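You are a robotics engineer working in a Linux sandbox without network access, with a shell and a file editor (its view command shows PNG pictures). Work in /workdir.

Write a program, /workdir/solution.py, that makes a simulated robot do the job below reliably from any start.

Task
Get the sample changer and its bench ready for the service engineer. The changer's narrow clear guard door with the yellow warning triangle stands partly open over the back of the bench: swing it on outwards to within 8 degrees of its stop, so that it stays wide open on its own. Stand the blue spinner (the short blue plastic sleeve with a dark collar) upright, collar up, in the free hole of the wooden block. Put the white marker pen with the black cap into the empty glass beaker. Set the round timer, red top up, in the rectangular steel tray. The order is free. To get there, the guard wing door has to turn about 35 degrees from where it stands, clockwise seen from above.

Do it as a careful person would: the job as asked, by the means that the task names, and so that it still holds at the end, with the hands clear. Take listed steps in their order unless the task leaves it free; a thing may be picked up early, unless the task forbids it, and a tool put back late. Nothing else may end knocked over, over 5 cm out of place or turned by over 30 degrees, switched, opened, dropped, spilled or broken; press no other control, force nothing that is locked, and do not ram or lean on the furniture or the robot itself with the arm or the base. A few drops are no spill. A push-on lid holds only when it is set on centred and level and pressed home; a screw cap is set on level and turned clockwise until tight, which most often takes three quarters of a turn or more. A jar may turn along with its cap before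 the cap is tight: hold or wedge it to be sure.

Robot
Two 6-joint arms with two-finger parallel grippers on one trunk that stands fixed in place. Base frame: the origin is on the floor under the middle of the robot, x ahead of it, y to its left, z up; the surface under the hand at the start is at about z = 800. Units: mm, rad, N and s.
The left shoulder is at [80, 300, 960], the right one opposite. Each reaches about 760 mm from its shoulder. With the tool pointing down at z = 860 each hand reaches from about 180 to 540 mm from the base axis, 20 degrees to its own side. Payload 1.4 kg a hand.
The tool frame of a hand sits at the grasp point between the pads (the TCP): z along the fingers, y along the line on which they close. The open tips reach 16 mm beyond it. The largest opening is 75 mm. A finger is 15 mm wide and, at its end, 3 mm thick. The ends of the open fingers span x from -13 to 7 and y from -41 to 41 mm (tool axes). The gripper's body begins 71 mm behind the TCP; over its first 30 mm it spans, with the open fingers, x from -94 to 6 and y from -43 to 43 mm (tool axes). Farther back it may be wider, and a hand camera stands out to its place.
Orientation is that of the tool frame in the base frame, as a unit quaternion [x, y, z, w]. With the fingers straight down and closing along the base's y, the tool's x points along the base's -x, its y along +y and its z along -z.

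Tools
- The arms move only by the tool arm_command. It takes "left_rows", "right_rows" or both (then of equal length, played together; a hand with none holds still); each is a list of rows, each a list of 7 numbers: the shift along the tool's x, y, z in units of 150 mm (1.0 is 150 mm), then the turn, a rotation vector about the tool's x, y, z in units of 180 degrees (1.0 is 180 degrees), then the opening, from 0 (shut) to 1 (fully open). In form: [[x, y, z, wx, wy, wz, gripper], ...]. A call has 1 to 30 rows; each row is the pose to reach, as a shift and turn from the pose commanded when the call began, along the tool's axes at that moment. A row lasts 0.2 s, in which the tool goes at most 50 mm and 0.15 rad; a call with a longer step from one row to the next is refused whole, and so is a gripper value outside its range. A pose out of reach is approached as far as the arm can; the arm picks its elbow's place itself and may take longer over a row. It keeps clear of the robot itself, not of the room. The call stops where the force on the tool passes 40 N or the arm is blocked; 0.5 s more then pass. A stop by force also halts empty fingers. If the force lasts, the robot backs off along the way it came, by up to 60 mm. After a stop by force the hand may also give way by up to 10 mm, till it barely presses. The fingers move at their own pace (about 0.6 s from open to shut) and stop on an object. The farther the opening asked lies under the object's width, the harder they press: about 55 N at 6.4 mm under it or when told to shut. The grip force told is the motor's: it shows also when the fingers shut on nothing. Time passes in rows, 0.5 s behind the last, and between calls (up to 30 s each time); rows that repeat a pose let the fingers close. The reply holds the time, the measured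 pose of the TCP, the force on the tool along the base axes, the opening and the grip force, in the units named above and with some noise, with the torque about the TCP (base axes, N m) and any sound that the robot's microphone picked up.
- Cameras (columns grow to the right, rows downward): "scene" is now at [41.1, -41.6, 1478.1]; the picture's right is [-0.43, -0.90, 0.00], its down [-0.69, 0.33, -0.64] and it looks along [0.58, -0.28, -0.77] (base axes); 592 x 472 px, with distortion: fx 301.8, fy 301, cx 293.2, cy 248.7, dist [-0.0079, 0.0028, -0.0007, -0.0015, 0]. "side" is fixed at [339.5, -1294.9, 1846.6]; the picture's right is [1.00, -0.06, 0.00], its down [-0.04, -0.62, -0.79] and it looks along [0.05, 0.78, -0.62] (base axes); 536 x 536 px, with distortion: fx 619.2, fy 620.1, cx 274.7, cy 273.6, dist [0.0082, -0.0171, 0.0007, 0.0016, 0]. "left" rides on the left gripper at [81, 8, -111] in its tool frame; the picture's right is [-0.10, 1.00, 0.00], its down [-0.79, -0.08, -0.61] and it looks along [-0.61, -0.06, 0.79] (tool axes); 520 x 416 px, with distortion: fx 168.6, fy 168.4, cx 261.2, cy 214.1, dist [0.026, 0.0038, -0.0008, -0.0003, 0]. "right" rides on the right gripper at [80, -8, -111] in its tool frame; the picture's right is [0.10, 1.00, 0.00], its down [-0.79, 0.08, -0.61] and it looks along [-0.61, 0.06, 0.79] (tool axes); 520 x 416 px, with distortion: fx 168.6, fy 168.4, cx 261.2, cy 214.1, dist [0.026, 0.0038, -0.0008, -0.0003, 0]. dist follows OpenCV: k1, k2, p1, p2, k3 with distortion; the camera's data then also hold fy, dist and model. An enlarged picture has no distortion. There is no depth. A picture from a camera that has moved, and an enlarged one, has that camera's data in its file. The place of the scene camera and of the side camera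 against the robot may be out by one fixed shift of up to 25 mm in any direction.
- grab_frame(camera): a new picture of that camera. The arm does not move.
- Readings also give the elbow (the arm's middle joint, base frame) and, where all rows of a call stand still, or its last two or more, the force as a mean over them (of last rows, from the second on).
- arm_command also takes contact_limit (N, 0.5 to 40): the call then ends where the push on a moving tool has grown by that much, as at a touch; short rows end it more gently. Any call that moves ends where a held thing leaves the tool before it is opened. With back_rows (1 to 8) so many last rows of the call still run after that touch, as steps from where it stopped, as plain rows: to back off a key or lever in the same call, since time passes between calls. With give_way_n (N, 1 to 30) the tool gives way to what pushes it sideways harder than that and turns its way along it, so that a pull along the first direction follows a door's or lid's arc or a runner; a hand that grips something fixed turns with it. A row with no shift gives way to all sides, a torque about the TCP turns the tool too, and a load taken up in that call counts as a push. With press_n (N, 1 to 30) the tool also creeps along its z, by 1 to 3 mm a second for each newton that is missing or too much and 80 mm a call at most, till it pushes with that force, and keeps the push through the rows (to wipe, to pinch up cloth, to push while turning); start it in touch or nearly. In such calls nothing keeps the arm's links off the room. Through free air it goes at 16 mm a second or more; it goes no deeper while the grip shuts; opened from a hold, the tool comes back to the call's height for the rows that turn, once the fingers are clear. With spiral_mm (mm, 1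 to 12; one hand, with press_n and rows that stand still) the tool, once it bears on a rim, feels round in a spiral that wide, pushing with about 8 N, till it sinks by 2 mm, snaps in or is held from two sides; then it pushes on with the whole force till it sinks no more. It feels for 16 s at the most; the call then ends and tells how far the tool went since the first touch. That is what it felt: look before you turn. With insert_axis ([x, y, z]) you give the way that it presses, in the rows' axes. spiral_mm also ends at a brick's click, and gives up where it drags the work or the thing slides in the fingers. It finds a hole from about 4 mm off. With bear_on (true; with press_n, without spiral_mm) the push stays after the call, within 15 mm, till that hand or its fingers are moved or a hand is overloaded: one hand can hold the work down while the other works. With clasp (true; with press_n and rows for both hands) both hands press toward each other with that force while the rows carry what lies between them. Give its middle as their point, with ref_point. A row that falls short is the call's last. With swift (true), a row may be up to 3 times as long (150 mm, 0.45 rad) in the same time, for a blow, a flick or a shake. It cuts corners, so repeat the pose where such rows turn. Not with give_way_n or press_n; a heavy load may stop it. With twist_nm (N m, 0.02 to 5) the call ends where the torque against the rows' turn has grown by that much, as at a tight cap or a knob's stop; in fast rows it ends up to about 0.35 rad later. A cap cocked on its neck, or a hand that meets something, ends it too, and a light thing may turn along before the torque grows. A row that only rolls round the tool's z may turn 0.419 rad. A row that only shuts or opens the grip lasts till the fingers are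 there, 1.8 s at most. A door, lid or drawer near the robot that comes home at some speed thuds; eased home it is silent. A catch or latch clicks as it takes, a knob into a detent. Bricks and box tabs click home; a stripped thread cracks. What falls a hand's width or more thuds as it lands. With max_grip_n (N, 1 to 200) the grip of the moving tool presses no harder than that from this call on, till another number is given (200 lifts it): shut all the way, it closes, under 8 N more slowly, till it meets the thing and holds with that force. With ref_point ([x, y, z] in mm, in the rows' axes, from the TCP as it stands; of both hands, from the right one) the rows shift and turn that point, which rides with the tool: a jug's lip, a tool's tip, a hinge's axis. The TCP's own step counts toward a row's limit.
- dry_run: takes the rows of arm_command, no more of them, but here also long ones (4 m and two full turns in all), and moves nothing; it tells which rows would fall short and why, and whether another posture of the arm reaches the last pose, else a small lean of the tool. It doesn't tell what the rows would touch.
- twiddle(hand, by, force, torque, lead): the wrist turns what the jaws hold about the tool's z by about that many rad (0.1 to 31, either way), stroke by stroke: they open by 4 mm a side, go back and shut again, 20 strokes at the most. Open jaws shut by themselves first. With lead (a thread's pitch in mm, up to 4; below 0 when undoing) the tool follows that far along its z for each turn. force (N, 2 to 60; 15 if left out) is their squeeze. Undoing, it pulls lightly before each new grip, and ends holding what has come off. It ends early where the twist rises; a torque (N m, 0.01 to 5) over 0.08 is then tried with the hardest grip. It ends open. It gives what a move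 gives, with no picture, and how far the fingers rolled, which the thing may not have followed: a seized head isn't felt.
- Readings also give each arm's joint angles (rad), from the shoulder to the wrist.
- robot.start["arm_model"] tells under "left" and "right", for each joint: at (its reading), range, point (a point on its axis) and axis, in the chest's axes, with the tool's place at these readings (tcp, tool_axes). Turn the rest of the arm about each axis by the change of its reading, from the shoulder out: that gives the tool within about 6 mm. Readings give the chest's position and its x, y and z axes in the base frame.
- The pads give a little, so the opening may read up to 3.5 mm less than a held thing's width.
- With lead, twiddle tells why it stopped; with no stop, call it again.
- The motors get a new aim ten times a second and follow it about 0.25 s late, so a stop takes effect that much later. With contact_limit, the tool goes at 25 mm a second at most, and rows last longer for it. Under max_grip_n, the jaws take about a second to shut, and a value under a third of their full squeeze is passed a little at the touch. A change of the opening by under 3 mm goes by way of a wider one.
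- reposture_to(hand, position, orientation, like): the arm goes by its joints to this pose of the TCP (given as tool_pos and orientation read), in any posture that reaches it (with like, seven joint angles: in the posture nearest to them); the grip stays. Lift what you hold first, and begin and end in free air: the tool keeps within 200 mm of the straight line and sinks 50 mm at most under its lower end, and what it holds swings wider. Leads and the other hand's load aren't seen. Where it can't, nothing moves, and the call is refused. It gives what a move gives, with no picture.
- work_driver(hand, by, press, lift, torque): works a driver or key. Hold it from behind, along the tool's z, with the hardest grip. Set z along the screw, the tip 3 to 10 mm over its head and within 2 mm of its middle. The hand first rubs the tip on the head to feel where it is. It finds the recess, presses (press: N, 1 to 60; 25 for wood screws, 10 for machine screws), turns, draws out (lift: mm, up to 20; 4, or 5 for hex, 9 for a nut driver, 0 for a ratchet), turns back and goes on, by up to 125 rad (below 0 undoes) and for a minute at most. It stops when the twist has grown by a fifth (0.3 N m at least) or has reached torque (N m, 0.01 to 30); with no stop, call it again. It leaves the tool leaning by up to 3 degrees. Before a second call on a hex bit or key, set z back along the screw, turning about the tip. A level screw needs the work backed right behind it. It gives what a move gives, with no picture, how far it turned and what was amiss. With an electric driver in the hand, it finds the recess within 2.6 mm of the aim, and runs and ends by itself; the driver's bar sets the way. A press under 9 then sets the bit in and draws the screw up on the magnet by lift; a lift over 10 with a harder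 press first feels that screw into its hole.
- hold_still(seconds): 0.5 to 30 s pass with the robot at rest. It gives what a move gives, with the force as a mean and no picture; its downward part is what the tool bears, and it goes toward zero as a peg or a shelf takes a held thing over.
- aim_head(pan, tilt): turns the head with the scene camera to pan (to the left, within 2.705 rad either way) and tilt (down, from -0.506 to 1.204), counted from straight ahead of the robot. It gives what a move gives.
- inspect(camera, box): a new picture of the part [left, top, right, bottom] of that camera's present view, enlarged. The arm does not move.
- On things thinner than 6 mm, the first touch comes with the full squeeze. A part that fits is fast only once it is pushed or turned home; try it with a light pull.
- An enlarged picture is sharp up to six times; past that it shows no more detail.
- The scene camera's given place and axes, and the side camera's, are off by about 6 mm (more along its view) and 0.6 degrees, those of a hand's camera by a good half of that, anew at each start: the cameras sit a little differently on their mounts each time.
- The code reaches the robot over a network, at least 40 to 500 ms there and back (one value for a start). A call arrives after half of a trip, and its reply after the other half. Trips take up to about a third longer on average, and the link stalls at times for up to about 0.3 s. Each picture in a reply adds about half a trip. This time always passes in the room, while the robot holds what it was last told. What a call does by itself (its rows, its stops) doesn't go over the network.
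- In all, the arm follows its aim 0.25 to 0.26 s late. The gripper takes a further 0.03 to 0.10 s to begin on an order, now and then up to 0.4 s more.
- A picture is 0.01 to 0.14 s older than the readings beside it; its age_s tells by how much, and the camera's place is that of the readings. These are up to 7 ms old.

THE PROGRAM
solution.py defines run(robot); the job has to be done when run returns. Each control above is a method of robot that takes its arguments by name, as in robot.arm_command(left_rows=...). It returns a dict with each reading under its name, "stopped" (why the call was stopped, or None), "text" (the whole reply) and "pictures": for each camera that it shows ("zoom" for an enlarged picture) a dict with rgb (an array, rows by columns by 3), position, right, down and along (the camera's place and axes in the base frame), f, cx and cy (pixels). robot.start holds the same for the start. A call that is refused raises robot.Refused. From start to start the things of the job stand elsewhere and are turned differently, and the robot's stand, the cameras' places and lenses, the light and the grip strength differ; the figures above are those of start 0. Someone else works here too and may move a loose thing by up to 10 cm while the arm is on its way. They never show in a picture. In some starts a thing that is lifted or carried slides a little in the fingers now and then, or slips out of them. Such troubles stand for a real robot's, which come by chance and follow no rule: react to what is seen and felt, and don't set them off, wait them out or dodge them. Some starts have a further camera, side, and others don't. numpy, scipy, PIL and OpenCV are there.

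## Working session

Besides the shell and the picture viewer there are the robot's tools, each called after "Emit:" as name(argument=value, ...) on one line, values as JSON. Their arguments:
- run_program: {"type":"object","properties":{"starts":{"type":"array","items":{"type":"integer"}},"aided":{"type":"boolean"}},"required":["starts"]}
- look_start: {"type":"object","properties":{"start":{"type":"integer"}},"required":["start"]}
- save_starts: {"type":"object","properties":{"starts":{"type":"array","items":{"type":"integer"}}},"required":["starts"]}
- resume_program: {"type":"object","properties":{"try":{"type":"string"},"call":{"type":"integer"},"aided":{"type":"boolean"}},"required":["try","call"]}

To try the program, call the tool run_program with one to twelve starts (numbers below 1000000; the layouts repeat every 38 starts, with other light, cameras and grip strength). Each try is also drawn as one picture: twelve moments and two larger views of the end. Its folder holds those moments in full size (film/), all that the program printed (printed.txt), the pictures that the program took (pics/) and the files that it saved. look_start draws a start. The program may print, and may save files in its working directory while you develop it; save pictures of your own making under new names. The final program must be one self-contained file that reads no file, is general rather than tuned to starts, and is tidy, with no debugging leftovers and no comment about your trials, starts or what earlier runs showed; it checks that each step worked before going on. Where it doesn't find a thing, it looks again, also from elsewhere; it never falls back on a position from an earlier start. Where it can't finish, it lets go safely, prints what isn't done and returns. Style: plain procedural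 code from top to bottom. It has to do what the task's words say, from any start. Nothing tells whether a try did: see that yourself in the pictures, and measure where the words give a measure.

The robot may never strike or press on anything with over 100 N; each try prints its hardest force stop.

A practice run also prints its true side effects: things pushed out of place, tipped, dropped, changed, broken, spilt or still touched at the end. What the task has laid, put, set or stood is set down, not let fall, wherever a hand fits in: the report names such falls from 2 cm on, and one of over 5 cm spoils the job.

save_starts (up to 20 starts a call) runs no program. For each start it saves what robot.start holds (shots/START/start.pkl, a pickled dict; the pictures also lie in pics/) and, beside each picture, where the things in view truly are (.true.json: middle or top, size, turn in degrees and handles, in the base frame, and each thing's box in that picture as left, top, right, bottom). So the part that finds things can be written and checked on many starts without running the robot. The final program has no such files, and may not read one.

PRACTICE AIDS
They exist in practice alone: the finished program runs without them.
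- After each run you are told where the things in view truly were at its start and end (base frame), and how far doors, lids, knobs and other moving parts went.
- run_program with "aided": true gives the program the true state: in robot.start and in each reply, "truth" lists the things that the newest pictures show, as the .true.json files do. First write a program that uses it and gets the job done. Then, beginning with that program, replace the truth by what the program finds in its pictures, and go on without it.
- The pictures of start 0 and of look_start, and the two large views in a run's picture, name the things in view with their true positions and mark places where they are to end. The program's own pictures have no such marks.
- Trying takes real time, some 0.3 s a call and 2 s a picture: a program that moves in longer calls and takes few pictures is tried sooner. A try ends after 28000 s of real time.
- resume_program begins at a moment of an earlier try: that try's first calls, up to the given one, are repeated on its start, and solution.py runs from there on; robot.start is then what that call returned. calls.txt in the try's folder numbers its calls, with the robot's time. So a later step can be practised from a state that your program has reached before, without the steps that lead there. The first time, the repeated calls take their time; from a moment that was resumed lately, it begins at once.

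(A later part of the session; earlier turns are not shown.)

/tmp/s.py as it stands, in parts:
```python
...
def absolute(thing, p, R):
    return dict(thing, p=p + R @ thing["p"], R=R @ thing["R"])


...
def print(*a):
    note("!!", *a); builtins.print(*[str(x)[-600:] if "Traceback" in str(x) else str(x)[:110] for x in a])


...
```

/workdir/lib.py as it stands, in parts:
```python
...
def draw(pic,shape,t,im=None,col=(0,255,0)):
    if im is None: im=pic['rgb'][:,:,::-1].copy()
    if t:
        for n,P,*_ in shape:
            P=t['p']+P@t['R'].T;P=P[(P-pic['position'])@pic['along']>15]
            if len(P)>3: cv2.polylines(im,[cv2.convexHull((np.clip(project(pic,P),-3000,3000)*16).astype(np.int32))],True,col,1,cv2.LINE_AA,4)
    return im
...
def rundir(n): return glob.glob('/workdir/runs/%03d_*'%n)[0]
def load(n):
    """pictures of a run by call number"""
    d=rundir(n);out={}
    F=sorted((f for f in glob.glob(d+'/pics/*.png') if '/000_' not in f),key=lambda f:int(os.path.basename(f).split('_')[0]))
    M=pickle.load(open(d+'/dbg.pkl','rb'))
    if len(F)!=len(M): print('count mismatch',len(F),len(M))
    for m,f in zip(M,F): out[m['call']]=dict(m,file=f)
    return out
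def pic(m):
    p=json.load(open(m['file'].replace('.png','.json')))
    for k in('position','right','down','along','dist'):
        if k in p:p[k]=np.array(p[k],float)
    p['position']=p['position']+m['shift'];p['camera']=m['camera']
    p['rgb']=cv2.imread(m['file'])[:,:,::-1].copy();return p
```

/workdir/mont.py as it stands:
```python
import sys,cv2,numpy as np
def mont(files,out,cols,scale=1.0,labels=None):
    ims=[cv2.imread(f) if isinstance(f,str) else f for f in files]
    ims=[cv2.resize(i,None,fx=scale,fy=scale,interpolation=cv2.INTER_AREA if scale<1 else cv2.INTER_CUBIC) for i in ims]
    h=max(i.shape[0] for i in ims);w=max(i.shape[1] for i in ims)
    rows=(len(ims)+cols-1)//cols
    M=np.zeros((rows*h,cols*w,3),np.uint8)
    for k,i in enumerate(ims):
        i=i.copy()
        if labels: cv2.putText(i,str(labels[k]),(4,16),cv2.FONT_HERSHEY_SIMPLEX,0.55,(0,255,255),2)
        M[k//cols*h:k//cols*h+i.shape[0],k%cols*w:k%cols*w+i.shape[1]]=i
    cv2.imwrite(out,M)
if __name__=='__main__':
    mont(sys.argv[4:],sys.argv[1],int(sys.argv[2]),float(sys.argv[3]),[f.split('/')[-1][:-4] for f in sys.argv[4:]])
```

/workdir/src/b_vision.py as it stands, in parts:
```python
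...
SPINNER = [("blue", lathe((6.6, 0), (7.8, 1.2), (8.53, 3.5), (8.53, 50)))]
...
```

```bash
cd /workdir; ./L 17 0 | cut -c1-190; ls runs/017_start0
```

```text
[0 0] mount left [ 2.6 -1.   1. ] 0.63
[0 0] mount right [ 0.4 -4.2 -4.6] 0.57
[11 17] row {p [ 510.5 -106.6  800. ] x [ -0.2 -57.3   0. ] z [-0.   0.  57.3] s 0.84}
[19 17] seen timer {p [ 198.5 -229.8  800. ] x [57.3 -0.4  0. ] z [-0.   0.  57.3] s 0.98} err [-9.5 -2.8]
[19 17] seen tray {p [ 298.5 -540.6  800. ] x [-18.8  54.1   0. ] z [ 0.   0.  57.3] s 0.82} err [-10.5  -6.6]
[19 17] seen spinner {p [ 341.  -104.9  808. ] x [ -5.1   0.2 -57.1] z [-57.    2.1   5.2] s 0.77} err [-8.8 -4.5]
[19 17] seen pen {p [263.7  83.9 809. ] x [  0.   -0.  -57.3] z [ -0.4 -57.3   0. ] s 0.67} err [-6.8 -3.1]
[19 17] seen beaker {p [341.8 108.3 800. ] x [57.2 -2.6  0. ] z [-0.   0.  57.3] s 0.90} err [-7.2 -6.7]
[20 17] seen tray {p [ 300.5 -540.6  800. ] x [-18.8  54.1   0. ] z [ 0.   0.  57.3] s 0.83} err [-8.5 -6.6]
[21 17] seen timer {p [ 198.3 -230.   800. ] x [57.3 -0.7  0. ] z [-0.   0.  57.3] s 1.00} err [-9.7 -3. ]
[22 17] seen block {p [ 510.5 -106.6  800. ] x [ -0.2 -57.3   0. ] z [-0.   0.  57.3] s 0.83} err None
[24 17] seen spinner {p [ 341.1 -104.9  808. ] x [ -5.1   0.2 -57.1] z [-57.    2.1   5.2] s 0.78} err [-8.8 -4.6]
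[25 17] seen beaker {p [341.7 108.3 800. ] x [57.3 -1.8  0. ] z [-0.   0.  57.3] s 0.92} err [-7.3 -6.7]
[27 17] seen pen {p [263.6  83.8 809. ] x [  0.   -0.  -57.3] z [ -0.4 -57.3   0. ] s 0.67} err [-6.9 -3.2]
[27 17] plan (0.59 pen right 3.14 -0.30 {p [442.2 -94.  809. ] x [ -0.   -0.  -57.3] z [-49.4  29.    0. ] s 0.67})
[32 32] far pen {p [273.2  95.9 813.7] x [ -0.1   1.8 -57.3] z [ -1.5 -57.3  -1.8] s 0.92} shift [ 7.3 12.2  0. ]
[34 33] near pen {p [271.8  95.3 814.1] x [ -0.2   1.5 -57.3] z [ -1.7 -57.3  -1.5] s 0.89} [-1.8 -0.6  1.1]
[36 34] near pen {p [272.3  95.  814.1] x [ -0.4   1.4 -57.3] z [ -1.7 -57.3  -1.4] s 0.88} [ 0.5 -0.3  0.2]
[37 36] grasp pen [267.6 -21.4 824. ] truth (270.00 20.00 809.00)
[53 63] seen tray {p [ 305.8 -528.4  800. ] x [-18.8  54.1   0. ] z [ 0.   0.  57.3] s 0.82} err [-3.2  5.6]
[54 63] seen timer {p [ 205.4 -218.3  800. ] x [57.3 -0.3  0. ] z [-0.   0.  57.3] s 1.00} err [-2.6  8.7]
[55 63] seen block {p [517.8 -94.4 800. ] x [ -0.2 -57.3   0. ] z [-0.   0.  57.3] s 0.84} err None
[57 63] seen spinner {p [348.4 -92.7 808. ] x [ -5.1   0.2 -57.1] z [-57.    2.1   5.2] s 0.78} err [-1.4  7.6]
[58 63] seen beaker {p [349.  120.5 800. ] x [57.2 -2.4  0. ] z [-0.   0.  57.3] s 0.88} err [0.  5.5]
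[60 63] seen pen {p [443.6 -88.1 809. ] x [  0.   -0.  -57.3] z [-50.1  27.8  -0. ] s 0.92} err [-1.   5.4]
[60 63] plan (1.00 pen right 0.00 0.52 None)
[65 78] far pen {p [443.6 -88.1 817.9] x [  1.1  -0.9 -57.3] z [-50.1  27.8  -1.5] s 0.93} shift [0. 0. 0.]
[68 80] near pen {p [441.7 -88.5 818.3] x [  1.3  -1.  -57.3] z [-50.1  27.8  -1.6] s 0.95} [-1.9 -0.4  0.1]
[70 81] near pen {p [441.1 -88.9 818.1] x [  1.5  -1.  -57.3] z [-50.1  27.8  -1.8] s 0.93} [-0.6 -0.3 -0.6]
[71 83] grasp pen [337.5 -32.3 826.2] truth (386.00 -61.00 809.00)
[74 86] placing 1.18 82.50
        ['stopped in row 14 (right hand): the held thing left the tool; the commanded pose is now the measured one']
!! pen: it slipped from the fingers
[83 101] seen tray {p [ 307.8 -528.4  800. ] x [-18.8  54.1   0. ] z [ 0.   0.  57.3] s 0.83} err [-1.2  5.6]
[84 101] seen timer {p [ 205.8 -217.8  800. ] x [57.3 -0.6  0. ] z [-0.   0.  57.3] s 0.98} err [-2.2  9.2]
[85 101] seen block {p [517.8 -94.4 800. ] x [ -0.2 -57.3   0. ] z [-0.   0.  57.3] s 0.85} err None
[87 101] seen spinner {p [348.4 -92.7 808. ] x [ -5.1   0.2 -57.1] z [-57.    2.1   5.2] s 0.78} err [-1.4  7.7]
[88 101] seen beaker {p [349.1 120.4 800. ] x [57.3 -1.7  0. ] z [-0.   0.  57.3] s 0.92} err [0.1 5.4]
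[93 101] seen pen {p [410.8 -64.4 809. ] x [  0.   -0.  -57.3] z [-36.7  44.   -0. ] s 0.93} err [-2.1  6. ]
[93 101] plan (0.72 timer right 2.88 0.00 None)
[97 110] far timer {p [ 208.  -225.7  803.9] x [57.3 -1.2 -0.4] z [ 0.4  0.5 57.3] s 1.00} shift [ 2.7 -7.5  0. ]
[100 112] near timer {p [ 207.5 -226.8  804.8] x [57.3 -0.8 -0.5] z [ 0.5  0.6 57.3] s 1.00} [-0.5 -0.9  0.9]
[103 113] near timer {p [ 207.1 -226.7  805.1] x [57.3 -2.3 -0.5] z [ 0.6  0.7 57.3] s 1.00} [-0.3  0.1  0.3]
[104 116] grasp timer [ 206.8 -227.8  827. ] truth (208.00 -227.00 817.00)
[106 118] placing 0.91 22.50
[111 123] confirm tray ([-2. -6.  0.] [ 0.   0.  57.3] 0.55)
[121 140] seen tray {p [ 308.5 -535.9  800. ] x [-19.3  53.9   0. ] z [ 0.   0.  57.3] s 0.80} err [-0.5 -1.9]
[122 140] seen timer {p [ 310.4 -545.3  800. ] x [57.3  2.1  0. ] z [-0.   0.  57.3] s 0.98} err [-0.6 -8.3]
[123 140] seen block {p [ 520.4 -101.9  800. ] x [ -0.2 -57.3   0. ] z [-0.   0.  57.3] s 0.83} err None
[125 140] seen spinner {p [ 351.1 -100.2  808. ] x [ -5.1   0.2 -57.1] z [-57.    2.1   5.2] s 0.78} err [1.3 0.2]
[126 140] seen beaker {p [351.7 113.  800. ] x [57.2 -2.4  0. ] z [-0.   0.  57.3] s 0.88} err [ 2.7 -2. ]
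[128 140] seen pen {p [413.5 -72.  809. ] x [  0.   -0.  -57.3] z [-36.7  44.   -0. ] s 0.93} err [ 0.6 -1.5]
[128 140] plan (0.64 spinner right 3.14 0.00 {p [ 342.2 -207.6  808. ] x [ -2.4   4.6 -57.1] z [-26.7  50.4   5.2] s 0.78})
[133 150] far spinner {p [356.7 -97.1 804.1] x [ -5.3   0.2 -57.1] z [-57.    2.5   5.3] s 0.78} shift [ 5.7  3.5 -0. ]
[135 151] near spinner {p [352.9 -97.3 808.4] x [ -5.4   0.2 -57. ] z [-57.    2.6   5.4] s 0.73} [-3.8  0.   4.5]
[139 154] near spinner {p [352.5 -96.8 809. ] x [ -5.3   0.2 -57. ] z [-57.    2.4   5.3] s 0.73} [-0.4  0.2  0.5]
[141 156] grasp spinner [284.5 -95.3 822.7] truth (313.00 -99.00 811.00)
[154 177] seen tray {p [ 314.2 -532.3  800. ] x [-19.3  53.9   0. ] z [ 0.   0.  57.3] s 0.80} err [5.2 1.7]
[155 177] seen timer {p [ 316.1 -541.8  800. ] x [57.3  2.3  0. ] z [-0.   0.  57.3] s 0.97} err [ 5.1 -4.8]
[156 177] seen block {p [526.2 -98.3 800. ] x [ -0.2 -57.3   0. ] z [-0.   0.  57.3] s 0.83} err None
[158 177] seen spinner {p [ 348.2 -203.5  808. ] x [ -2.5   4.5 -57.1] z [-28.2  49.6   5.2] s 0.78} err [5.9 3.5]
[159 177] seen beaker {p [357.4 116.5 800. ] x [57.3 -1.8  0. ] z [-0.   0.  57.3] s 0.92} err [8.4 1.5]
[161 177] seen pen {p [419.2 -68.4 809. ] x [  0.   -0.  -57.3] z [-36.7  44.   -0. ] s 0.93} err [6.3 2.1]
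[161 177] plan (1.16 spinner right 0.00 0.52 None)
[166 190] far spinner {p [ 342.  -203.1  807.1] x [ -2.4   4.3 -57.1] z [-28.3  49.6   5. ] s 1.00} shift [-6.3  0.3 -0. ]
[168 192] near spinner {p [ 339.5 -203.2  809.1] x [ -2.4   3.9 -57.1] z [-28.3  49.6   4.6] s 1.00} [-2.5 -0.   1.6]
[170 192] near spinner {p [ 339.1 -203.   809.6] x [ -2.4   3.6 -57.1] z [-28.4  49.6   4.3] s 1.00} [-0.5  0.2  0.2]
[171 194] grasp spinner [ 306.3 -144.6  823.4] truth (324.00 -175.00 811.00)
[174 198] placing 1.16 37.50
[181 206] confirm block ([ 3.7 -0.4  5.7] [-0.5 -0.6 57.3] 0.90)
[181 206] in hand spinner [-5.   0.   7.1] -55.80 -> ([-3.8  0.3  6.7] [-55.8  -0.3]) (0.95 0.85 0.85 0.75 0.77)
[185 208] in hand spinner [-3.8  0.3  6.7] -55.80 -> ([-4.   1.2  5.4] [-55.8  -0.4]) (0.95 0.82 0.87 0.63 0.63)
[185 208] hole [ 518.9 -188.8  862.2] 1.00 gap [ 0.5 -0.1 40.5] [0.1 0.2]
[185 208] truth spinner [ -2.  -3. 130.] 1 141.00 (899.00 974.00)
[187 210] in hand spinner [-4.   1.2  5.4] -55.80 -> ([-3.8  0.1  5.3] [-55.8  -0.5]) (0.98 0.83 0.85 0.62 0.55)
[187 210] hole [ 518.9 -188.9  861.8] 1.00 gap [ 0.3  1.6 35.9] [0.2 0. ]
[187 210] truth spinner [ -1.  -3. 125.] 1 141.00 (894.00 969.00)
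[189 211] in hand spinner [-3.8  0.1  5.3] -55.80 -> ([-3.4  0.8  5.3] [-55.8  -0.4]) (0.95 0.83 0.82 0.60 0.55)
[189 211] hole [ 518.8 -189.5  861.4] 1.00 gap [ 0.4  1.2 19.3] [ 0.1 -0. ]
[189 211] truth spinner [ -1.  -3. 109.] 1 141.00 (877.00 952.00)
[191 212] in hand spinner [-3.4  0.8  5.3] -55.80 -> ([-3.8  0.3  5.4] [-55.8  -0.5]) (0.97 0.80 0.82 0.58 0.53)
[191 212] hole [ 518.7 -188.4  861.3] 1.00 gap [ 0.6  0.1 15.3] [0.1 0.1]
[191 212] truth spinner [ -2.  -3. 104.] 1 141.00 (873.00 948.00)
[193 214] in hand spinner [-3.8  0.3  5.4] -55.79 -> ([-3.5 -0.   5.4] [-55.8  -0.5]) (0.93 0.80 0.78 0.62 0.50)
[193 214] hole [ 519.  -187.8  860.9] 1.00 gap [ 1.2 -1.9  8.1] [0.1 0.1]
[193 214] truth spinner [-4. -3. 97.] 1 141.00 (866.00 940.00)
[195 215] in hand spinner [-3.5 -0.   5.4] -55.78 -> ([-3.6  0.1  5.2] [-55.8  -0.5]) (0.95 0.78 0.82 0.57 0.60)
[195 215] hole [ 518.5 -187.5  861.1] 0.72 gap [ 0.8 -0.3  4.5] [0.2 0.2]
[195 215] truth spinner [-2. -3. 94.] 1 141.00 (862.00 937.00)
[196 221] depth 2.91
        ['the right tool went since the first touch: [-2.6, -1.0, -2.0]']
[197 238] spiral depth 5.87
[200 242] placing 1.16 45.00
[204 244] confirm block ([-5.4 -3.6  5.4] [-0.1 -0.3 57.3] 0.92)
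[204 244] in hand spinner [-3.6  0.1  5.2] -55.76 -> ([-3.9  0.2  6.1] [-55.8  -0.3]) (0.98 0.90 0.90 0.72 0.83)
[207 246] in hand spinner [-3.9  0.2  6.1] -55.77 -> ([-3.7  0.1  5.5] [-55.8  -0.3]) (0.93 0.77 0.85 0.53 0.55)
[207 246] hole [ 504.7 -193.1  861.8] 1.00 gap [-0.5  0.1 41.9] [ 0.2 -0.4]
[207 246] truth spinner [ -2.  -3. 132.] 1 149.00 (900.00 975.00)
[209 247] in hand spinner [-3.7  0.1  5.5] -55.78 -> ([-3.6  0.3  5.3] [-55.8  -0.3]) (0.92 0.77 0.82 0.58 0.48)
[209 247] hole [ 504.2 -192.9  861.6] 1.00 gap [-0.6  1.1 36.6] [ 0.2 -1. ]
[209 247] truth spinner [ -1.  -3. 126.] 1 149.00 (895.00 969.00)
[211 249] in hand spinner [-3.6  0.3  5.3] -55.78 -> ([-3.7  0.3  5.7] [-55.8  -0.2]) (0.90 0.75 0.78 0.58 0.47)
[211 249] hole [ 504.  -192.9  860.9] 1.00 gap [-0.5 -0.2 23.1] [ 0.3 -1.4]
[211 249] truth spinner [ -3.  -3. 113.] 1 149.00 (881.00 956.00)
[213 250] in hand spinner [-3.7  0.3  5.7] -55.77 -> ([-3.7  0.2  5.1] [-55.8  -0.3]) (0.93 0.77 0.75 0.63 0.50)
[213 250] hole [ 503.9 -193.3  861.2] 1.00 gap [-0.5  1.1 15.4] [ 0.3 -1.3]
[213 250] truth spinner [ -2.  -3. 105.] 1 149.00 (873.00 948.00)
[215 251] in hand spinner [-3.7  0.2  5.1] -55.77 -> ([-3.5  0.1  5.5] [-55.8  -0.3]) (0.92 0.77 0.80 0.58 0.47)
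[215 251] hole [ 504.1 -193.1  860.4] 1.00 gap [ 0.1 -2.2  8.8] [ 0.3 -1.2]
[215 251] truth spinner [-5. -3. 98.] 1 149.00 (867.00 941.00)
[217 252] in hand spinner [-3.5  0.1  5.5] -55.76 -> ([-3.5  0.1  5. ] [-55.8  -0.4]) (0.88 0.75 0.77 0.47 0.53)
[217 252] hole [ 504.1 -193.6  860.7] 0.68 gap [ 0.3 -0.9  2.7] [ 0.3 -1.1]
[217 252] truth spinner [-3. -3. 92.] 1 149.00 (861.00 935.00)
[218 259] depth 3.35
        ['the right tool went since the first touch: [2.0, 2.7, -2.1]']
[219 275] spiral depth 5.98
[221 279] placing 1.16 45.00
[225 280] confirm block ([-9.  -1.8  5.5] [ 0.2 -0.4 57.3] 0.91)
[225 280] in hand spinner [-3.5  0.1  5. ] -55.76 -> ([-4.1  0.1  6.6] [-55.8  -0.1]) (0.98 0.85 0.88 0.73 0.83)
[228 282] in hand spinner [-4.1  0.1  6.6] -55.77 -> ([-3.4  0.8  5.5] [-55.8  -0. ]) (0.95 0.82 0.85 0.62 0.62)
[228 282] hole [ 496.9 -192.1  862. ] 1.00 gap [-2.5 -1.9 42.1] [-0.1 -0.1]
[228 282] truth spinner [ -4.  -1. 132.] 2 149.00 (901.00 976.00)
[230 284] in hand spinner [-3.4  0.8  5.5] -55.77 -> ([-3.6  0.4  5.3] [-55.8  -0.1]) (0.92 0.78 0.82 0.55 0.48)
[230 284] hole [ 497.2 -192.7  861.5] 1.00 gap [-1.1  2.3 39.5] [ 0.2 -1. ]
[230 284] truth spinner [ -1.  -3. 129.] 1 149.00 (898.00 972.00)
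[232 286] in hand spinner [-3.6  0.4  5.3] -55.77 -> ([-3.2 -0.   5. ] [-55.8  -0.2]) (0.95 0.75 0.82 0.57 0.48)
[232 286] hole [ 497.2 -192.8  860.9] 1.00 gap [ 1.1 -0.1 20.7] [ 0.3 -0.9]
[232 286] truth spinner [ -3.  -5. 110.] 1 149.00 (879.00 953.00)
[234 287] in hand spinner [-3.2 -0.   5. ] -55.77 -> ([-3.5  0.5  5.4] [-55.8  -0.3]) (0.92 0.78 0.80 0.57 0.52)
[234 287] hole [ 497.  -191.8  860.9] 1.00 gap [ 1.   0.9 14.9] [ 0.5 -1.1]
[234 287] truth spinner [ -3.  -5. 104.] 1 149.00 (873.00 947.00)
[236 288] in hand spinner [-3.5  0.5  5.4] -55.77 -> ([-3.4  0.1  5.4] [-55.8  -0.2]) (0.90 0.77 0.78 0.57 0.45)
[236 288] hole [ 496.6 -190.7  860.5] 1.00 gap [1.  0.7 8.4] [ 0.5 -1. ]
[236 288] truth spinner [-3. -5. 98.] 1 149.00 (866.00 941.00)
[238 289] in hand spinner [-3.4  0.1  5.4] -55.77 -> ([-3.1  0.4  4.8] [-55.8  -0.2]) (0.92 0.77 0.78 0.50 0.53)
[238 289] hole [ 496.3 -190.5  860.6] 0.70 gap [ 1.5 -0.1  4.2] [ 0.4 -1. ]
[238 289] truth spinner [-3. -5. 93.] 1 149.00 (862.00 937.00)
[240 290] in hand spinner [-3.1  0.4  4.8] -55.76 -> ([-3.3  0.5  5.2] [-55.8  -0.2]) (0.90 0.80 0.80 0.58 0.48)
[240 290] hole [ 496.4 -190.1  860.5] 0.72 gap [0.  0.9 3.4] [ 0.4 -1.2]
[240 290] truth spinner [-2. -3. 93.] 1 149.00 (861.00 936.00)
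[241 296] depth 3.18
        ['the right tool went since the first touch: [1.2, 3.1, -2.3]']
[242 313] spiral depth 6.18
!! spinner: it did not go into its place
[258 344] seen tray {p [ 307.9 -532.   800. ] x [-19.3  53.9   0. ] z [ 0.   0.  57.3] s 0.80} err [-1.1  2. ]
[259 344] seen timer {p [ 309.8 -541.5  800. ] x [57.3  2.4  0. ] z [-0.   0.  57.3] s 1.00} err [-1.2 -4.5]
[260 344] seen block {p [ 503.2 -101.5  800. ] x [-11.7 -56.1   0. ] z [ 0.   0.  57.3] s 0.83} err None
[262 344] seen spinner {p [ 340.5 -208.7  808. ] x [ -2.9   4.3 -57.1] z [-32.1  47.2   5.2] s 0.78} err [-0.2  3.7]
[263 344] seen beaker {p [351.1 116.8 800. ] x [57.2 -3.5  0. ] z [-0.   0.  57.3] s 0.90} err [2.1 1.8]
[265 344] seen pen {p [412.9 -68.1 809. ] x [  0.   -0.  -57.3] z [-36.7  44.   -0. ] s 0.93} err [0.  2.4]
[265 344] plan (0.96 spinner right 0.00 0.52 None)
[270 357] far spinner {p [ 340.9 -208.   807.1] x [ -2.9   4.2 -57.1] z [-32.2  47.1   5.1] s 1.00} shift [ 0.2  0.6 -0. ]
[272 359] near spinner {p [ 338.7 -210.1  809.5] x [ -2.8   3.9 -57.1] z [-32.1  47.2   4.8] s 1.00} [-2.  -2.   2.1]
[274 360] near spinner {p [ 338.1 -209.3  810.1] x [ -2.7   3.5 -57.1] z [-32.2  47.2   4.4] s 1.00} [-0.7  0.8  0.1]
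[275 361] grasp spinner [ 301.  -153.2  821.3] truth (320.00 -182.00 812.00)
[277 364] placing 1.16 30.00
[284 373] confirm block ([2.6 0.3 6.8] [-0.6 -0.7 57.3] 0.91)
[284 373] in hand spinner [-3.5  0.   4.9] -55.49 -> ([-3.3  0.4  6.1] [-55.5  -0.3]) (1.00 0.88 0.90 0.72 0.77)
[288 375] in hand spinner [-3.3  0.4  6.1] -55.49 -> ([-3.   0.3  4.6] [-55.5  -0.5]) (0.97 0.82 0.83 0.53 0.57)
[288 375] hole [ 483.6 -190.5  862.4] 1.00 gap [-1.8 -0.9 40.9] [0.4 0.4]
[288 375] truth spinner [ -4.   0. 131.] 1 82.00 (899.00 974.00)
[290 377] in hand spinner [-3.   0.3  4.6] -55.48 -> ([-2.5  0.7  4.3] [-55.5  -0.4]) (0.95 0.80 0.72 0.57 0.47)
[290 377] hole [ 483.4 -190.5  861.9] 1.00 gap [ 0.  -0.4 31.7] [0.4 0.3]
[290 377] truth spinner [ -4.  -2. 121.] 1 82.00 (890.00 964.00)
[292 378] in hand spinner [-2.5  0.7  4.3] -55.47 -> ([-2.5  0.4  4.4] [-55.5  -0.5]) (0.95 0.80 0.73 0.58 0.52)
[292 378] hole [ 483.4 -191.2  861.7] 1.00 gap [ 0.3  0.7 22.1] [0.4 0.4]
[292 378] truth spinner [ -3.  -3. 112.] 1 82.00 (880.00 955.00)
[294 379] in hand spinner [-2.5  0.4  4.4] -55.46 -> ([-2.4  0.4  4.8] [-55.5  -0.5]) (0.93 0.82 0.72 0.57 0.52)
[294 379] hole [ 483.3 -190.7  861.4] 1.00 gap [ 0.4  0.2 14. ] [0.5 0.4]
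[294 379] truth spinner [ -4.  -3. 103.] 1 82.00 (872.00 947.00)
[296 380] in hand spinner [-2.4  0.4  4.8] -55.45 -> ([-2.7 -0.   4.5] [-55.4  -0.6]) (0.95 0.82 0.72 0.57 0.52)
[296 380] hole [ 483.4 -189.8  861.6] 1.00 gap [ 0.9 -0.7  8. ] [0.6 0.4]
[296 380] truth spinner [-4. -3. 97.] 1 82.00 (866.00 940.00)
[298 381] in hand spinner [-2.7 -0.   4.5] -55.44 -> ([-2.5  0.7  3.9] [-55.4  -0.5]) (0.95 0.82 0.72 0.58 0.52)
[298 381] hole [ 483.  -189.3  861.6] 0.80 gap [0.7 0.1 5.9] [0.5 0.3]
[298 381] truth spinner [-3. -3. 95.] 1 82.00 (864.00 938.00)
[299 388] depth 3.28
        ['the right tool went since the first touch: [-0.7, 1.4, -2.6]']
[300 404] spiral depth 6.39
[303 409] placing 1.16 37.50
[307 411] confirm block ([-3.6 -3.5  6.3] [-0.1 -0.4 57.3] 0.93)
[307 411] in hand spinner [-2.5  0.7  3.9] -55.43 -> ([-3.6  0.2  6.5] [-55.4  -0.2]) (0.97 0.88 0.87 0.72 0.77)
[310 413] in hand spinner [-3.6  0.2  6.5] -55.43 -> ([-3.   0.3  4.7] [-55.4  -0.2]) (0.93 0.80 0.83 0.58 0.52)
[310 413] hole [ 473.  -191.8  863. ] 1.00 gap [ 0.5  0.5 42.6] [-0.  -0.3]
[310 413] truth spinner [ -3.  -3. 133.] 1 89.00 (902.00 976.00)
[312 414] in hand spinner [-3.   0.3  4.7] -55.42 -> ([-3.2  0.7  4.3] [-55.4  -0.1]) (0.93 0.78 0.83 0.53 0.45)
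[312 414] hole [ 472.1 -190.2  862.4] 1.00 gap [ 0.4  1.2 37.1] [ 0.2 -1. ]
[312 414] truth spinner [ -3.  -3. 127.] 1 89.00 (896.00 970.00)
[314 416] in hand spinner [-3.2  0.7  4.3] -55.41 -> ([-3.2  0.1  3.9] [-55.4   0.2]) (0.97 0.78 0.72 0.52 0.48)
[314 416] hole [ 471.9 -189.9  862.2] 1.00 gap [ 1.1  0.6 23.5] [ 0.2 -1.4]
[314 416] truth spinner [ -4.  -4. 114.] 1 86.00 (882.00 957.00)
[316 417] in hand spinner [-3.2  0.1  3.9] -55.41 -> ([-2.7  0.4  3.7] [-55.4   0.1]) (0.90 0.77 0.73 0.53 0.47)
[316 417] hole [ 471.8 -189.9  861.8] 1.00 gap [-0.7 -0.5 13.9] [ 0.3 -1.4]
[316 417] truth spinner [ -4.  -1. 104.] 1 86.00 (872.00 947.00)
[318 418] in hand spinner [-2.7  0.4  3.7] -55.40 -> ([-2.7  0.3  4.2] [-55.4   0.1]) (0.93 0.80 0.77 0.53 0.57)
[318 418] hole [ 472.1 -191.   861.7] 1.00 gap [-1.3  0.   9.4] [ 0.3 -1.4]
[318 418] truth spinner [-4. -1. 99.] 1 86.00 (868.00 943.00)
[320 420] in hand spinner [-2.7  0.3  4.2] -55.40 -> ([-2.6  0.1  3.7] [-55.4   0.2]) (0.95 0.80 0.73 0.58 0.50)
[320 420] hole [ 472.4 -191.7  861.5] 0.72 gap [-0.1 -1.7  4.2] [ 0.3 -1.3]
[320 420] truth spinner [-5. -2. 94.] 1 86.00 (862.00 937.00)
[322 420] in hand spinner [-2.6  0.1  3.7] -55.39 -> ([-2.1  0.5  3.7] [-55.4   0.1]) (0.95 0.80 0.82 0.57 0.50)
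[322 420] hole [ 472.2 -192.1  861.4] 0.65 gap [-0.3 -1.2  0.6] [ 0.2 -1.1]
[322 420] truth spinner [-5. -1. 90.] 1 86.00 (859.00 933.00)
[323 427] depth 3.98
        ['the right tool went since the first touch: [-1.3, 0.2, -2.5]']
[324 443] spiral depth 7.19
[326 447] placing 1.16 37.50
[330 449] confirm block ([-12.8  -6.    5.8] [-1.3 -0.5 57.3] 0.84)
[330 449] in hand spinner [-2.1  0.5  3.7] -55.38 -> ([-3.5  0.6  5.8] [-55.4   0.5]) (0.98 0.88 0.88 0.72 0.80)
[333 451] in hand spinner [-3.5  0.6  5.8] -55.38 -> ([-2.7  0.3  3.7] [-55.4   0.2]) (0.92 0.80 0.77 0.50 0.48)
[333 451] hole [ 455.8 -192.3  861.7] 1.00 gap [ 0.4 -2.  42. ] [0.1 0.2]
[333 451] truth spinner [ -5.  -2. 131.] 0 86.00 (900.00 974.00)
[335 453] in hand spinner [-2.7  0.3  3.7] -55.38 -> ([-2.6  0.2  3.8] [-55.4   0.3]) (0.92 0.78 0.75 0.60 0.48)
[335 453] hole [ 455.7 -193.4  861.1] 1.00 gap [-0.6  1.1 37. ] [ 0.5 -0.5]
[335 453] truth spinner [ -3.  -2. 126.] 1 86.00 (895.00 969.00)
[337 454] in hand spinner [-2.6  0.2  3.8] -55.37 -> ([-2.4 -0.2  4. ] [-55.4   0. ]) (0.93 0.78 0.77 0.53 0.42)
[337 454] hole [ 455.7 -192.6  860.6] 1.00 gap [-0.6  1.3 22.2] [ 0.6 -0.3]
[337 454] truth spinner [ -2.  -2. 111.] 1 86.00 (880.00 954.00)
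[339 456] in hand spinner [-2.4 -0.2  4. ] -55.36 -> ([-2.3  0.1  3.3] [-55.4  -0.1]) (0.92 0.78 0.70 0.50 0.53)
[339 456] hole [ 455.7 -192.6  860.7] 1.00 gap [ 0.4 -0.3 13.6] [ 0.6 -0.3]
[339 456] truth spinner [ -3.  -2. 102.] 1 86.00 (871.00 945.00)
[341 457] in hand spinner [-2.3  0.1  3.3] -55.36 -> ([-2.4 -0.   3.1] [-55.4   0.1]) (0.93 0.78 0.77 0.57 0.50)
[341 457] hole [ 455.7 -192.6  860.5] 1.00 gap [0.5 0.1 9.1] [ 0.6 -0.2]
[341 457] truth spinner [-3. -2. 97.] 1 86.00 (866.00 941.00)
[343 458] in hand spinner [-2.4 -0.   3.1] -55.35 -> ([-2.7  0.3  3.8] [-55.3   0.2]) (0.93 0.80 0.75 0.60 0.48)
[343 458] hole [ 455.6 -192.1  860.7] 0.83 gap [0.  0.6 5.7] [ 0.6 -0.4]
[343 458] truth spinner [-2. -2. 94.] 1 86.00 (863.00 938.00)
[344 464] depth 2.66
        ['the right tool went since the first touch: [2.6, 3.7, -2.9]']
[345 481] spiral depth 6.23
!! spinner: it did not go into its place
[361 512] seen tray {p [ 308.1 -531.4  800. ] x [-19.3  53.9   0. ] z [ 0.   0.  57.3] s 0.80} err [-0.9  2.6]
[362 512] seen timer {p [ 309.9 -540.8  800. ] x [57.3  1.9  0. ] z [-0.   0.  57.3] s 0.95} err [-1.1 -3.8]
[363 512] seen block {p [ 481.6 -106.9  800. ] x [-23.8 -52.1   0. ] z [ 0.   0.  57.3] s 0.87} err None
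[365 512] seen spinner {p [ 338.4 -212.4  808. ] x [ -3.3   4.  -57.1] z [-36.2  44.2   5.2] s 0.77} err [0.  4.1]
[366 512] seen beaker {p [351.3 117.5 800. ] x [57.3 -2.1  0. ] z [-0.   0.  57.3] s 0.92} err [2.3 2.5]
[368 512] seen pen {p [413.1 -67.5 809. ] x [  0.   -0.  -57.3] z [-36.7  44.   -0. ] s 0.93} err [0.2 3. ]
[368 512] plan (0.64 pen right 3.14 0.30 {p [ 385.6 -117.5  809. ] x [  0.   -0.  -57.3] z [-36.7  44.   -0. ] s 0.93})
[374 525] far pen {p [411.  -67.2 812.8] x [  0.    0.2 -57.3] z [-36.   44.5   0.1] s 0.72} shift [-0.8  1.3  0. ]
[376 526] near pen {p [410.4 -67.3 812.9] x [  0.6  -0.5 -57.3] z [-36.1  44.5  -0.8] s 0.68} [-0.7 -0.3 -1.7]
[378 527] near pen {p [409.9 -66.8 811.9] x [  0.5  -0.4 -57.3] z [-36.2  44.4  -0.7] s 0.42} [-0.7  0.4 -0.8]
[379 529] grasp pen [336.4  25.3 823. ] truth (370.00 -19.00 809.00)
[395 552] seen tray {p [ 307.3 -530.1  800. ] x [-19.3  53.9   0. ] z [ 0.   0.  57.3] s 0.80} err [-1.7  3.9]
[396 552] seen timer {p [ 309.1 -539.6  800. ] x [57.3  2.   0. ] z [-0.   0.  57.3] s 0.97} err [-1.9 -2.6]
[397 552] seen block {p [ 481.  -105.6  800. ] x [-23.8 -52.1   0. ] z [ 0.   0.  57.3] s 0.86} err None
[399 552] seen spinner {p [ 337.5 -211.1  808. ] x [ -3.3   4.  -57.1] z [-36.1  44.2   5.2] s 0.77} err [-0.8  5.5]
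[400 552] seen beaker {p [350.5 118.7 800. ] x [57.3 -1.6  0. ] z [-0.   0.  57.3] s 0.92} err [1.5 3.7]
[402 552] seen pen {p [ 390.5 -114.1  809. ] x [  0.   -0.  -57.3] z [-37.   43.8  -0. ] s 0.91} err [0.2 4.1]
[402 552] plan (0.92 pen right 0.00 0.52 None)
[407 565] far pen {p [ 388.6 -112.8  815.5] x [ -0.6   0.3 -57.3] z [-36.9  43.8   0.6] s 0.85} shift [-1.6  1.5  0. ]
[410 568] near pen {p [ 386.4 -113.   815.4] x [ -0.7   0.3 -57.3] z [-36.9  43.8   0.7] s 0.85} [-2.3 -0.3  0. ]
[412 569] near pen {p [ 385.9 -113.4  815.7] x [ -0.7   0.1 -57.3] z [-36.9  43.9   0.5] s 0.82} [-0.3 -0.3  0. ]
[413 570] grasp pen [310.7 -22.3 828.4] truth (347.00 -67.00 809.00)
[416 574] placing 1.18 75.00
[421 579] in hand pen [-5.6  0.  10.1] -59.54 -> ([-4.8  0.6  6.4] [-58.6  -0. ]) (0.85 0.18 0.31 0.18 0.24)
[421 579] confirm beaker ([3.4 2.8 9.4] [-0.7 -3.1 57.2] 0.72)
[425 590] depth 92.17
[432 605] seen tray {p [ 305.6 -528.6  800. ] x [-19.3  53.9   0. ] z [ 0.   0.  57.3] s 0.80} err [-3.4  5.4]
[433 605] seen timer {p [ 307.5 -538.1  800. ] x [57.2  2.6  0. ] z [-0.   0.  57.3] s 0.97} err [-3.5 -1.1]
[434 605] seen block {p [ 479.2 -104.1  800. ] x [-23.8 -52.1   0. ] z [ 0.   0.  57.3] s 0.87} err None
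[436 605] seen spinner {p [ 335.9 -209.6  808. ] x [ -3.3   4.  -57.1] z [-36.2  44.1   5.2] s 0.77} err [-2.4  6.9]
[437 605] seen beaker {p [349.2 120.7 800. ] x [57.3 -1.8  0. ] z [-0.   0.  57.3] s 0.83} err [-0.8  5.7]
[438 605] plan (0.69 spinner right 3.14 0.00 {p [ 350.5 -209.6  808. ] x [ -3.3   4.  -57.1] z [-36.2  44.1   5.2] s 0.77})
[442 613] far spinner {p [ 343.6 -219.6  803. ] x [ -3.3   4.1 -57.1] z [-35.7  44.5   5.3] s 0.78} shift [ 8.3 -9.6 -0. ]
[445 616] near spinner {p [ 340.8 -218.1  808.2] x [ -3.4   4.3 -57. ] z [-35.5  44.6   5.5] s 0.73} [-2.6  1.7  5.5]
[447 616] near spinner {p [ 340.2 -216.6  808.5] x [ -3.5   4.4 -57. ] z [-35.7  44.5   5.6] s 0.73} [-0.8  1.3  0.4]
[449 618] grasp spinner [ 296.4 -164.1  821.2] truth (315.00 -188.00 812.00)
[461 636] seen tray {p [ 313.9 -538.2  800. ] x [-19.3  53.9   0. ] z [ 0.   0.  57.3] s 0.80} err [ 4.9 -4.2]
[462 636] seen timer {p [ 315.8 -547.6  800. ] x [57.3  2.1  0. ] z [-0.   0.  57.3] s 1.00} err [  4.8 -10.6]
[463 636] seen block {p [ 487.3 -113.6  800. ] x [-23.8 -52.1   0. ] z [ 0.   0.  57.3] s 0.86} err None
[465 636] seen spinner {p [ 359.3 -211.6  808. ] x [ -3.5   3.8 -57.1] z [-38.8  41.8   5.2] s 0.77} err [ 6.2 -2.6]
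[466 636] seen beaker {p [357.5 111.2 800. ] x [57.3  0.3  0. ] z [-0.  -0.  57.3] s 0.83} err [ 7.5 -3.8]
[467 636] plan (0.76 spinner right 0.00 0.52 None)
[472 649] far spinner {p [ 353.3 -204.4  809.3] x [ -3.6   3.8 -57.1] z [-38.8  41.8   5.2] s 1.00} shift [-5.9  7.3  0. ]
[474 650] near spinner {p [ 351.1 -205.1  811. ] x [ -3.3   3.4 -57.1] z [-38.8  41.9   4.7] s 1.00} [-2.2 -0.7  1.1]
[476 651] near spinner {p [ 350.8 -204.8  810.7] x [ -3.    2.9 -57.1] z [-38.9  41.9   4.2] s 1.00} [-0.5  0.3 -0.9]
[477 653] grasp spinner [ 305.4 -154.9  825.6] truth (328.00 -182.00 812.00)
[479 656] placing 1.16 45.00
[486 664] confirm block ([ 1.9 -4.   4.7] [-0.5 -0.1 57.3] 0.98)
[486 664] in hand spinner [-5.3  0.   8.4] -55.79 -> ([-7.   0.8 12.8] [-55.8   0.5]) (0.97 0.85 0.85 0.82 0.68)
[491 668] in hand spinner [-7.   0.8 12.8] -55.79 -> ([-6.5  0.1 10.9] [-55.8  -0. ]) (0.90 0.83 0.68 0.55 0.50)
[491 668] hole [ 442.3 -192.8  861.2] 1.00 gap [ 0.1 -0.4 40. ] [0.1 0.9]
[491 668] truth spinner [ -4.  -4. 130.] 2 32.00 (899.00 974.00)
[493 669] in hand spinner [-6.5  0.1 10.9] -55.78 -> ([-6.1  0.  10.9] [-55.8   0. ]) (0.93 0.85 0.67 0.58 0.45)
[493 669] hole [ 442.  -193.1  860.9] 1.00 gap [-1.7  2.8 37.3] [0.4 0.4]
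[493 669] truth spinner [ -1.  -4. 127.] 2 32.00 (896.00 971.00)
[495 671] in hand spinner [-6.1  0.  10.9] -55.77 -> ([-5.8 -0.  10.3] [-55.8  -0.2]) (0.95 0.85 0.77 0.53 0.52)
[495 671] hole [ 442.  -193.   860.7] 1.00 gap [-0.1  0.7 20.5] [0.5 0.6]
[495 671] truth spinner [ -3.  -4. 110.] 2 32.00 (879.00 954.00)
[497 672] in hand spinner [-5.8 -0.  10.3] -55.77 -> ([-6.2  0.2 10.1] [-55.8  -0.1]) (0.92 0.82 0.73 0.70 0.52)
[497 672] hole [ 441.9 -193.   860.8] 1.00 gap [ 0.   0.6 13.1] [0.5 0.5]
[497 672] truth spinner [ -3.  -4. 103.] 2 32.00 (871.00 946.00)
[499 673] in hand spinner [-6.2  0.2 10.1] -55.76 -> ([-6.   0.4  9.7] [-55.8   0. ]) (0.88 0.85 0.72 0.55 0.55)
[499 673] hole [ 441.8 -192.2  860.3] 1.00 gap [0.6 0.4 8.9] [0.4 0.3]
[499 673] truth spinner [-3. -4. 98.] 2 32.00 (867.00 942.00)
[501 674] in hand spinner [-6.   0.4  9.7] -55.76 -> ([-5.9  0.5  9.8] [-55.7   0.1]) (0.90 0.83 0.72 0.57 0.55)
[501 674] hole [ 441.5 -191.7  860.6] 0.75 gap [ 1.  -0.2  5.4] [0.4 0.2]
[501 674] truth spinner [-4. -4. 95.] 2 32.00 (863.00 938.00)
[503 675] in hand spinner [-5.9  0.5  9.8] -55.75 -> ([-5.9  0.5 10.3] [-55.7   0.2]) (0.92 0.83 0.78 0.62 0.52)
[503 675] hole [ 441.4 -191.5  860.5] 0.68 gap [-0.3  0.9  2.1] [ 0.6 -0. ]
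[503 675] truth spinner [-3. -4. 92.] 2 32.00 (860.00 935.00)
[504 681] depth 3.51
        ['the right tool went since the first touch: [-23.1, 2.5, -43.7]', 'stopped in row 27 (right hand): it sank and bears again, or is held from two sides; the commanded pose is now the 
[505 700] spiral depth 46.30
[512 710] seen tray {p [ 308.  -530.9  800. ] x [-19.3  53.9   0. ] z [ 0.   0.  57.3] s 0.80} err [-1.   3.1]
[513 710] seen timer {p [ 309.8 -540.4  800. ] x [57.3  2.3  0. ] z [-0.   0.  57.3] s 0.98} err [-1.2 -3.4]
[514 710] seen block {p [ 470.9 -109.4  800. ] x [-27.7 -50.1   0. ] z [ 0.   0.  57.3] s 0.84} err None
[516 710] seen beaker {p [351.5 118.4 800. ] x [57.2 -3.7  0. ] z [-0.   0.  57.3] s 0.83} err [1.5 3.4]
[518 710] door {p [818.2 -46.8   0. ] x [-30.4 -48.6   0. ] z [ 0.   0.  57.3] s 0.84}
[518 710] door 24.00 0.47
[536 749] door {p [815.2 -46.8   0. ] x [-52.7 -22.4   0. ] z [ 0.   0.  57.3] s 0.81} 35.00
!! All done.
calls.txt
dbg.pkl
film
film.png
log.txt
pics
printed.txt
solution.py
```

```bash
cd /workdir; for r in "17 2" "16 7" "15 7" "14 4"; do echo == $r; ./L $r | grep -E "truth spinner|hole|depth|placing" | cut -c1-120 | tail -22; done; cat lib.py; cat show.py
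```

```text
== 17 2
[312 324] hole [509.8 -39.2 870.9] 1.00 gap [-0.4  0.9 10.1] [ 1.  -1.2]
[312 324] truth spinner [ -4.  -4. 101.] 1 140.00 (869.00 944.00)
[314 325] hole [509.8 -38.9 870.5] 0.73 gap [ 0.2 -0.3  4.7] [ 1.  -1.1]
[314 325] truth spinner [-5. -5. 95.] 1 140.00 (864.00 938.00)
[315 332] depth 4.90
[316 348] spiral depth 8.58
[318 353] placing 1.17 37.50
[325 356] hole [497.  -46.4 872.2] 1.00 gap [-4.  -1.4 37.6] [-0.   0.2]
[325 356] truth spinner [ -4.   1. 129.] 3 141.00 (897.00 973.00)
[327 358] hole [496.8 -46.9 871.8] 1.00 gap [-0.7 -0.  33.5] [0.1 0.3]
[327 358] truth spinner [ -3.  -3. 125.] 3 141.00 (893.00 969.00)
[329 359] hole [496.6 -47.1 871.5] 1.00 gap [-0.4  3.3 30.1] [ 0.7 -0.6]
[329 359] truth spinner [ -1.  -4. 121.] 2 141.00 (890.00 965.00)
[331 361] hole [494.9 -46.3 870.8] 1.00 gap [ 0.8  1.4 14.7] [ 0.7 -0.6]
[331 361] truth spinner [ -3.  -5. 106.] 2 141.00 (874.00 949.00)
[333 362] hole [494.4 -45.6 870.9] 1.00 gap [0.8 1.  9.7] [ 0.8 -0.5]
[333 362] truth spinner [ -3.  -5. 101.] 2 141.00 (869.00 944.00)
[335 363] hole [494.3 -45.6 870.7] 0.72 gap [1.1 0.6 4.4] [ 0.8 -0.5]
[335 363] truth spinner [-4. -5. 95.] 2 141.00 (864.00 939.00)
[337 364] hole [494.3 -45.6 870.6] 0.65 gap [-0.2  0.   1.6] [ 0.8 -0.5]
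[337 364] truth spinner [-4. -4. 92.] 2 141.00 (861.00 936.00)
[338 371] depth 54.22
== 16 7
== 15 7
[276 352] truth spinner [ 0.  0. 95.] 3 127.00 (863.00 939.00)
[278 353] hole [524.6  63.8 856. ] 1.00 gap [-1.9 -0.7 10.5] [0.3 0.4]
[278 353] truth spinner [ -2.   1. 100.] 4 128.00 (868.00 944.00)
[280 354] hole [524.3  63.6 856. ] 1.00 gap [-0.2  1.  11.3] [-0.3  0.5]
[280 354] truth spinner [ -1.   0. 101.] 3 128.00 (869.00 945.00)
[281 361] depth 3.66
[283 364] placing 1.14 30.00
[289 366] hole [525.6  64.2 856.1] 0.93 gap [-0.8  1.5 53. ] [-3.3 -1.9]
[289 366] truth spinner [ -3.   2. 143.] 4 134.00 (911.00 987.00)
[291 368] hole [526.9  62.8 855.6] 1.00 gap [-2.6 -3.8 18.4] [ 0.3 -0.4]
[291 368] truth spinner [ -6.   1. 107.] 2 135.00 (876.00 951.00)
[293 370] hole [528.3  64.1 856. ] 1.00 gap [-1.  -2.3  9.6] [ 0.8 -0.6]
[293 370] truth spinner [-4. -1. 99.] 3 135.00 (867.00 942.00)
[295 371] hole [528.8  65.4 856.2] 1.00 gap [ 4.2  1.1 12.4] [-0.3 -0.5]
[295 371] truth spinner [ -1.  -5. 101.] 3 134.00 (870.00 945.00)
[297 372] hole [528.4  65.3 856.1] 1.00 gap [-0.   2.6 11.3] [ 0.2 -0.6]
[297 372] truth spinner [  0.  -1. 101.] 3 135.00 (869.00 944.00)
[299 373] hole [528.5  65.2 855.8] 1.00 gap [-1.6 -0.7  9.8] [0.1 1. ]
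[299 373] truth spinner [-2.  0. 99.] 4 135.00 (867.00 943.00)
[301 375] hole [527.8  63.5 856.7] 0.70 gap [-1.3 -0.4  3.8] [0.1 0.5]
[301 375] truth spinner [-2.  0. 93.] 4 135.00 (861.00 937.00)
[302 381] depth 55.41
== 14 4
import glob,pickle,time,json,sys,os
log=lambda *a:(print('   ',*[round(x,2) if isinstance(x,float) else x for x in a]) if os.environ.get('V') else None)
for f in sorted(glob.glob('/workdir/src/[a-e]_*.py')): exec(''.join(l for l in open(f) if not l.strip().startswith('log_')))
np.set_printoptions(precision=1,suppress=True,linewidth=200)
from mont import mont
def draw(pic,shape,t,im=None,col=(0,255,0)):
    if im is None: im=pic['rgb'][:,:,::-1].copy()
    if t:
        for n,P,*_ in shape:
            P=t['p']+P@t['R'].T;P=P[(P-pic['position'])@pic['along']>15]
            if len(P)>3: cv2.polylines(im,[cv2.convexHull((np.clip(project(pic,P),-3000,3000)*16).astype(np.int32))],True,col,1,cv2.LINE_AA,4)
    return im
TRAY=[('x',np.array([[a*100,b*65,25.] for a in(-1,1) for b in(-1,1)]))]
ALL=dict(timer=TIMER,spinner=SPINNER,pen=PEN,beaker=BEAKER,tray=TRAY,block=BLOCK+HOLE)
def rundir(n): return glob.glob('/workdir/runs/%03d_*'%n)[0]
def load(n):
    """pictures of a run by call number"""
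    d=rundir(n);out={}
    F=sorted((f for f in glob.glob(d+'/pics/*.png') if '/000_' not in f),key=lambda f:int(os.path.basename(f).split('_')[0]))
    M=pickle.load(open(d+'/dbg.pkl','rb'))
    if len(F)!=len(M): print('count mismatch',len(F),len(M))
    for m,f in zip(M,F): out[m['call']]=dict(m,file=f)
    return out
def pic(m):
    p=json.load(open(m['file'].replace('.png','.json')))
    for k in('position','right','down','along','dist'):
        if k in p:p[k]=np.array(p[k],float)
    p['position']=p['position']+m['shift'];p['camera']=m['camera']
    p['rgb']=cv2.imread(m['file'])[:,:,::-1].copy();return p
from lib import *
D=load(int(sys.argv[1]));K=[int(a) for a in sys.argv[4:]]
mont([D[k]['file'] for k in K],'v/m.png',int(sys.argv[2]),float(sys.argv[3]),K)grep: /workdir/runs/016_start7/log.txt: No such file or directory
grep: /workdir/runs/014_start4/log.txt: No such file or directory
```

```bash
cd /workdir; python3 - <<'E'
import re
s=open('lib.py').read()
s=s.replace("def rundir(n): return glob.glob('/workdir/runs/%03d_*'%n)[0]","def rundir(n): return glob.glob('/workdir/runs/%03d_*'%n)[0] if isinstance(n,int) else '/workdir/runs/%03d_start%d'%n")
open('lib.py','w').write(s)
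s=open('show.py').read()
s=s.replace("load(int(sys.argv[1]))","load(eval(sys.argv[1]))")
open('show.py','w').write(s)
E
cat > t22.py <<'E'
from lib import *
D=load((17,0))
ims=[]
for k in (181,185,195,322):
    m=D[k];P=pic(m);held=absolute(m['held'][1],*m['pose'])
    im=draw(P,SPINNER,held)
    ims.append(cv2.resize(im,None,fx=1.4,fy=1.4))
    print(k,P['rgb'].shape,P['f'],m['truth']['spare spinner'],m['truth']['free spinner block hole'])
cv2.imwrite('v/m.png',np.vstack([np.hstack(ims[:2]),np.hstack(ims[2:])]))
E
python3 t22.py
```

```text
181 (416, 520, 3) 168.6 {'name': 'spare spinner', 'centre': [521.0, -190.0, 961.0], 'size': [25.0, 25.0, 74.0], 'yaw': 141.0, 'tilt': 0, 'foot_top_z': [924.0, 998.0]} {'name': 'free spinner block hole', 'top': [520.0, -190.0, 806.0], 'size': [19.0, 19.0], 'yaw': -90.0}
185 (417, 520, 3) 482.0 {'name': 'spare spinner', 'centre': [518.0, -193.0, 936.0], 'size': [25.0, 25.0, 74.0], 'yaw': 141.0, 'tilt': 1, 'foot_top_z': [899.0, 974.0]} {'name': 'free spinner block hole', 'top': [520.0, -190.0, 806.0], 'size': [19.0, 19.0], 'yaw': -90.0}
195 (417, 520, 3) 482.6 {'name': 'spare spinner', 'centre': [518.0, -193.0, 900.0], 'size': [25.0, 25.0, 74.0], 'yaw': 141.0, 'tilt': 1, 'foot_top_z': [862.0, 937.0]} {'name': 'free spinner block hole', 'top': [520.0, -190.0, 806.0], 'size': [19.0, 19.0], 'yaw': -90.0}
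322 (417, 520, 3) 476.8 {'name': 'spare spinner', 'centre': [469.0, -193.0, 896.0], 'size': [25.0, 25.0, 74.0], 'yaw': 86.0, 'tilt': 1, 'foot_top_z': [859.0, 933.0]} {'name': 'free spinner block hole', 'top': [474.0, -192.0, 806.0], 'size': [19.0, 19.0], 'yaw': -105.0}Traceback (most recent call last):
  File "/workdir/t22.py", line 9, in <module>
    cv2.imwrite('v/m.png',np.vstack([np.hstack(ims[:2]),np.hstack(ims[2:])]))
                                     ~~~~~~~~~^^^^^^^^^
    return _nx.concatenate(arrs, 1, dtype=dtype, casting=casting)
           ~~~~~~~~~~~~~~~^^^^^^^^^^^^^^^^^^^^^^^^^^^^^^^^^^^^^^^
ValueError: all the input array dimensions except for the concatenation axis must match exactly, but along dimension 0, the array at index 0 has size 582 and the array at index 1 has size 584
```

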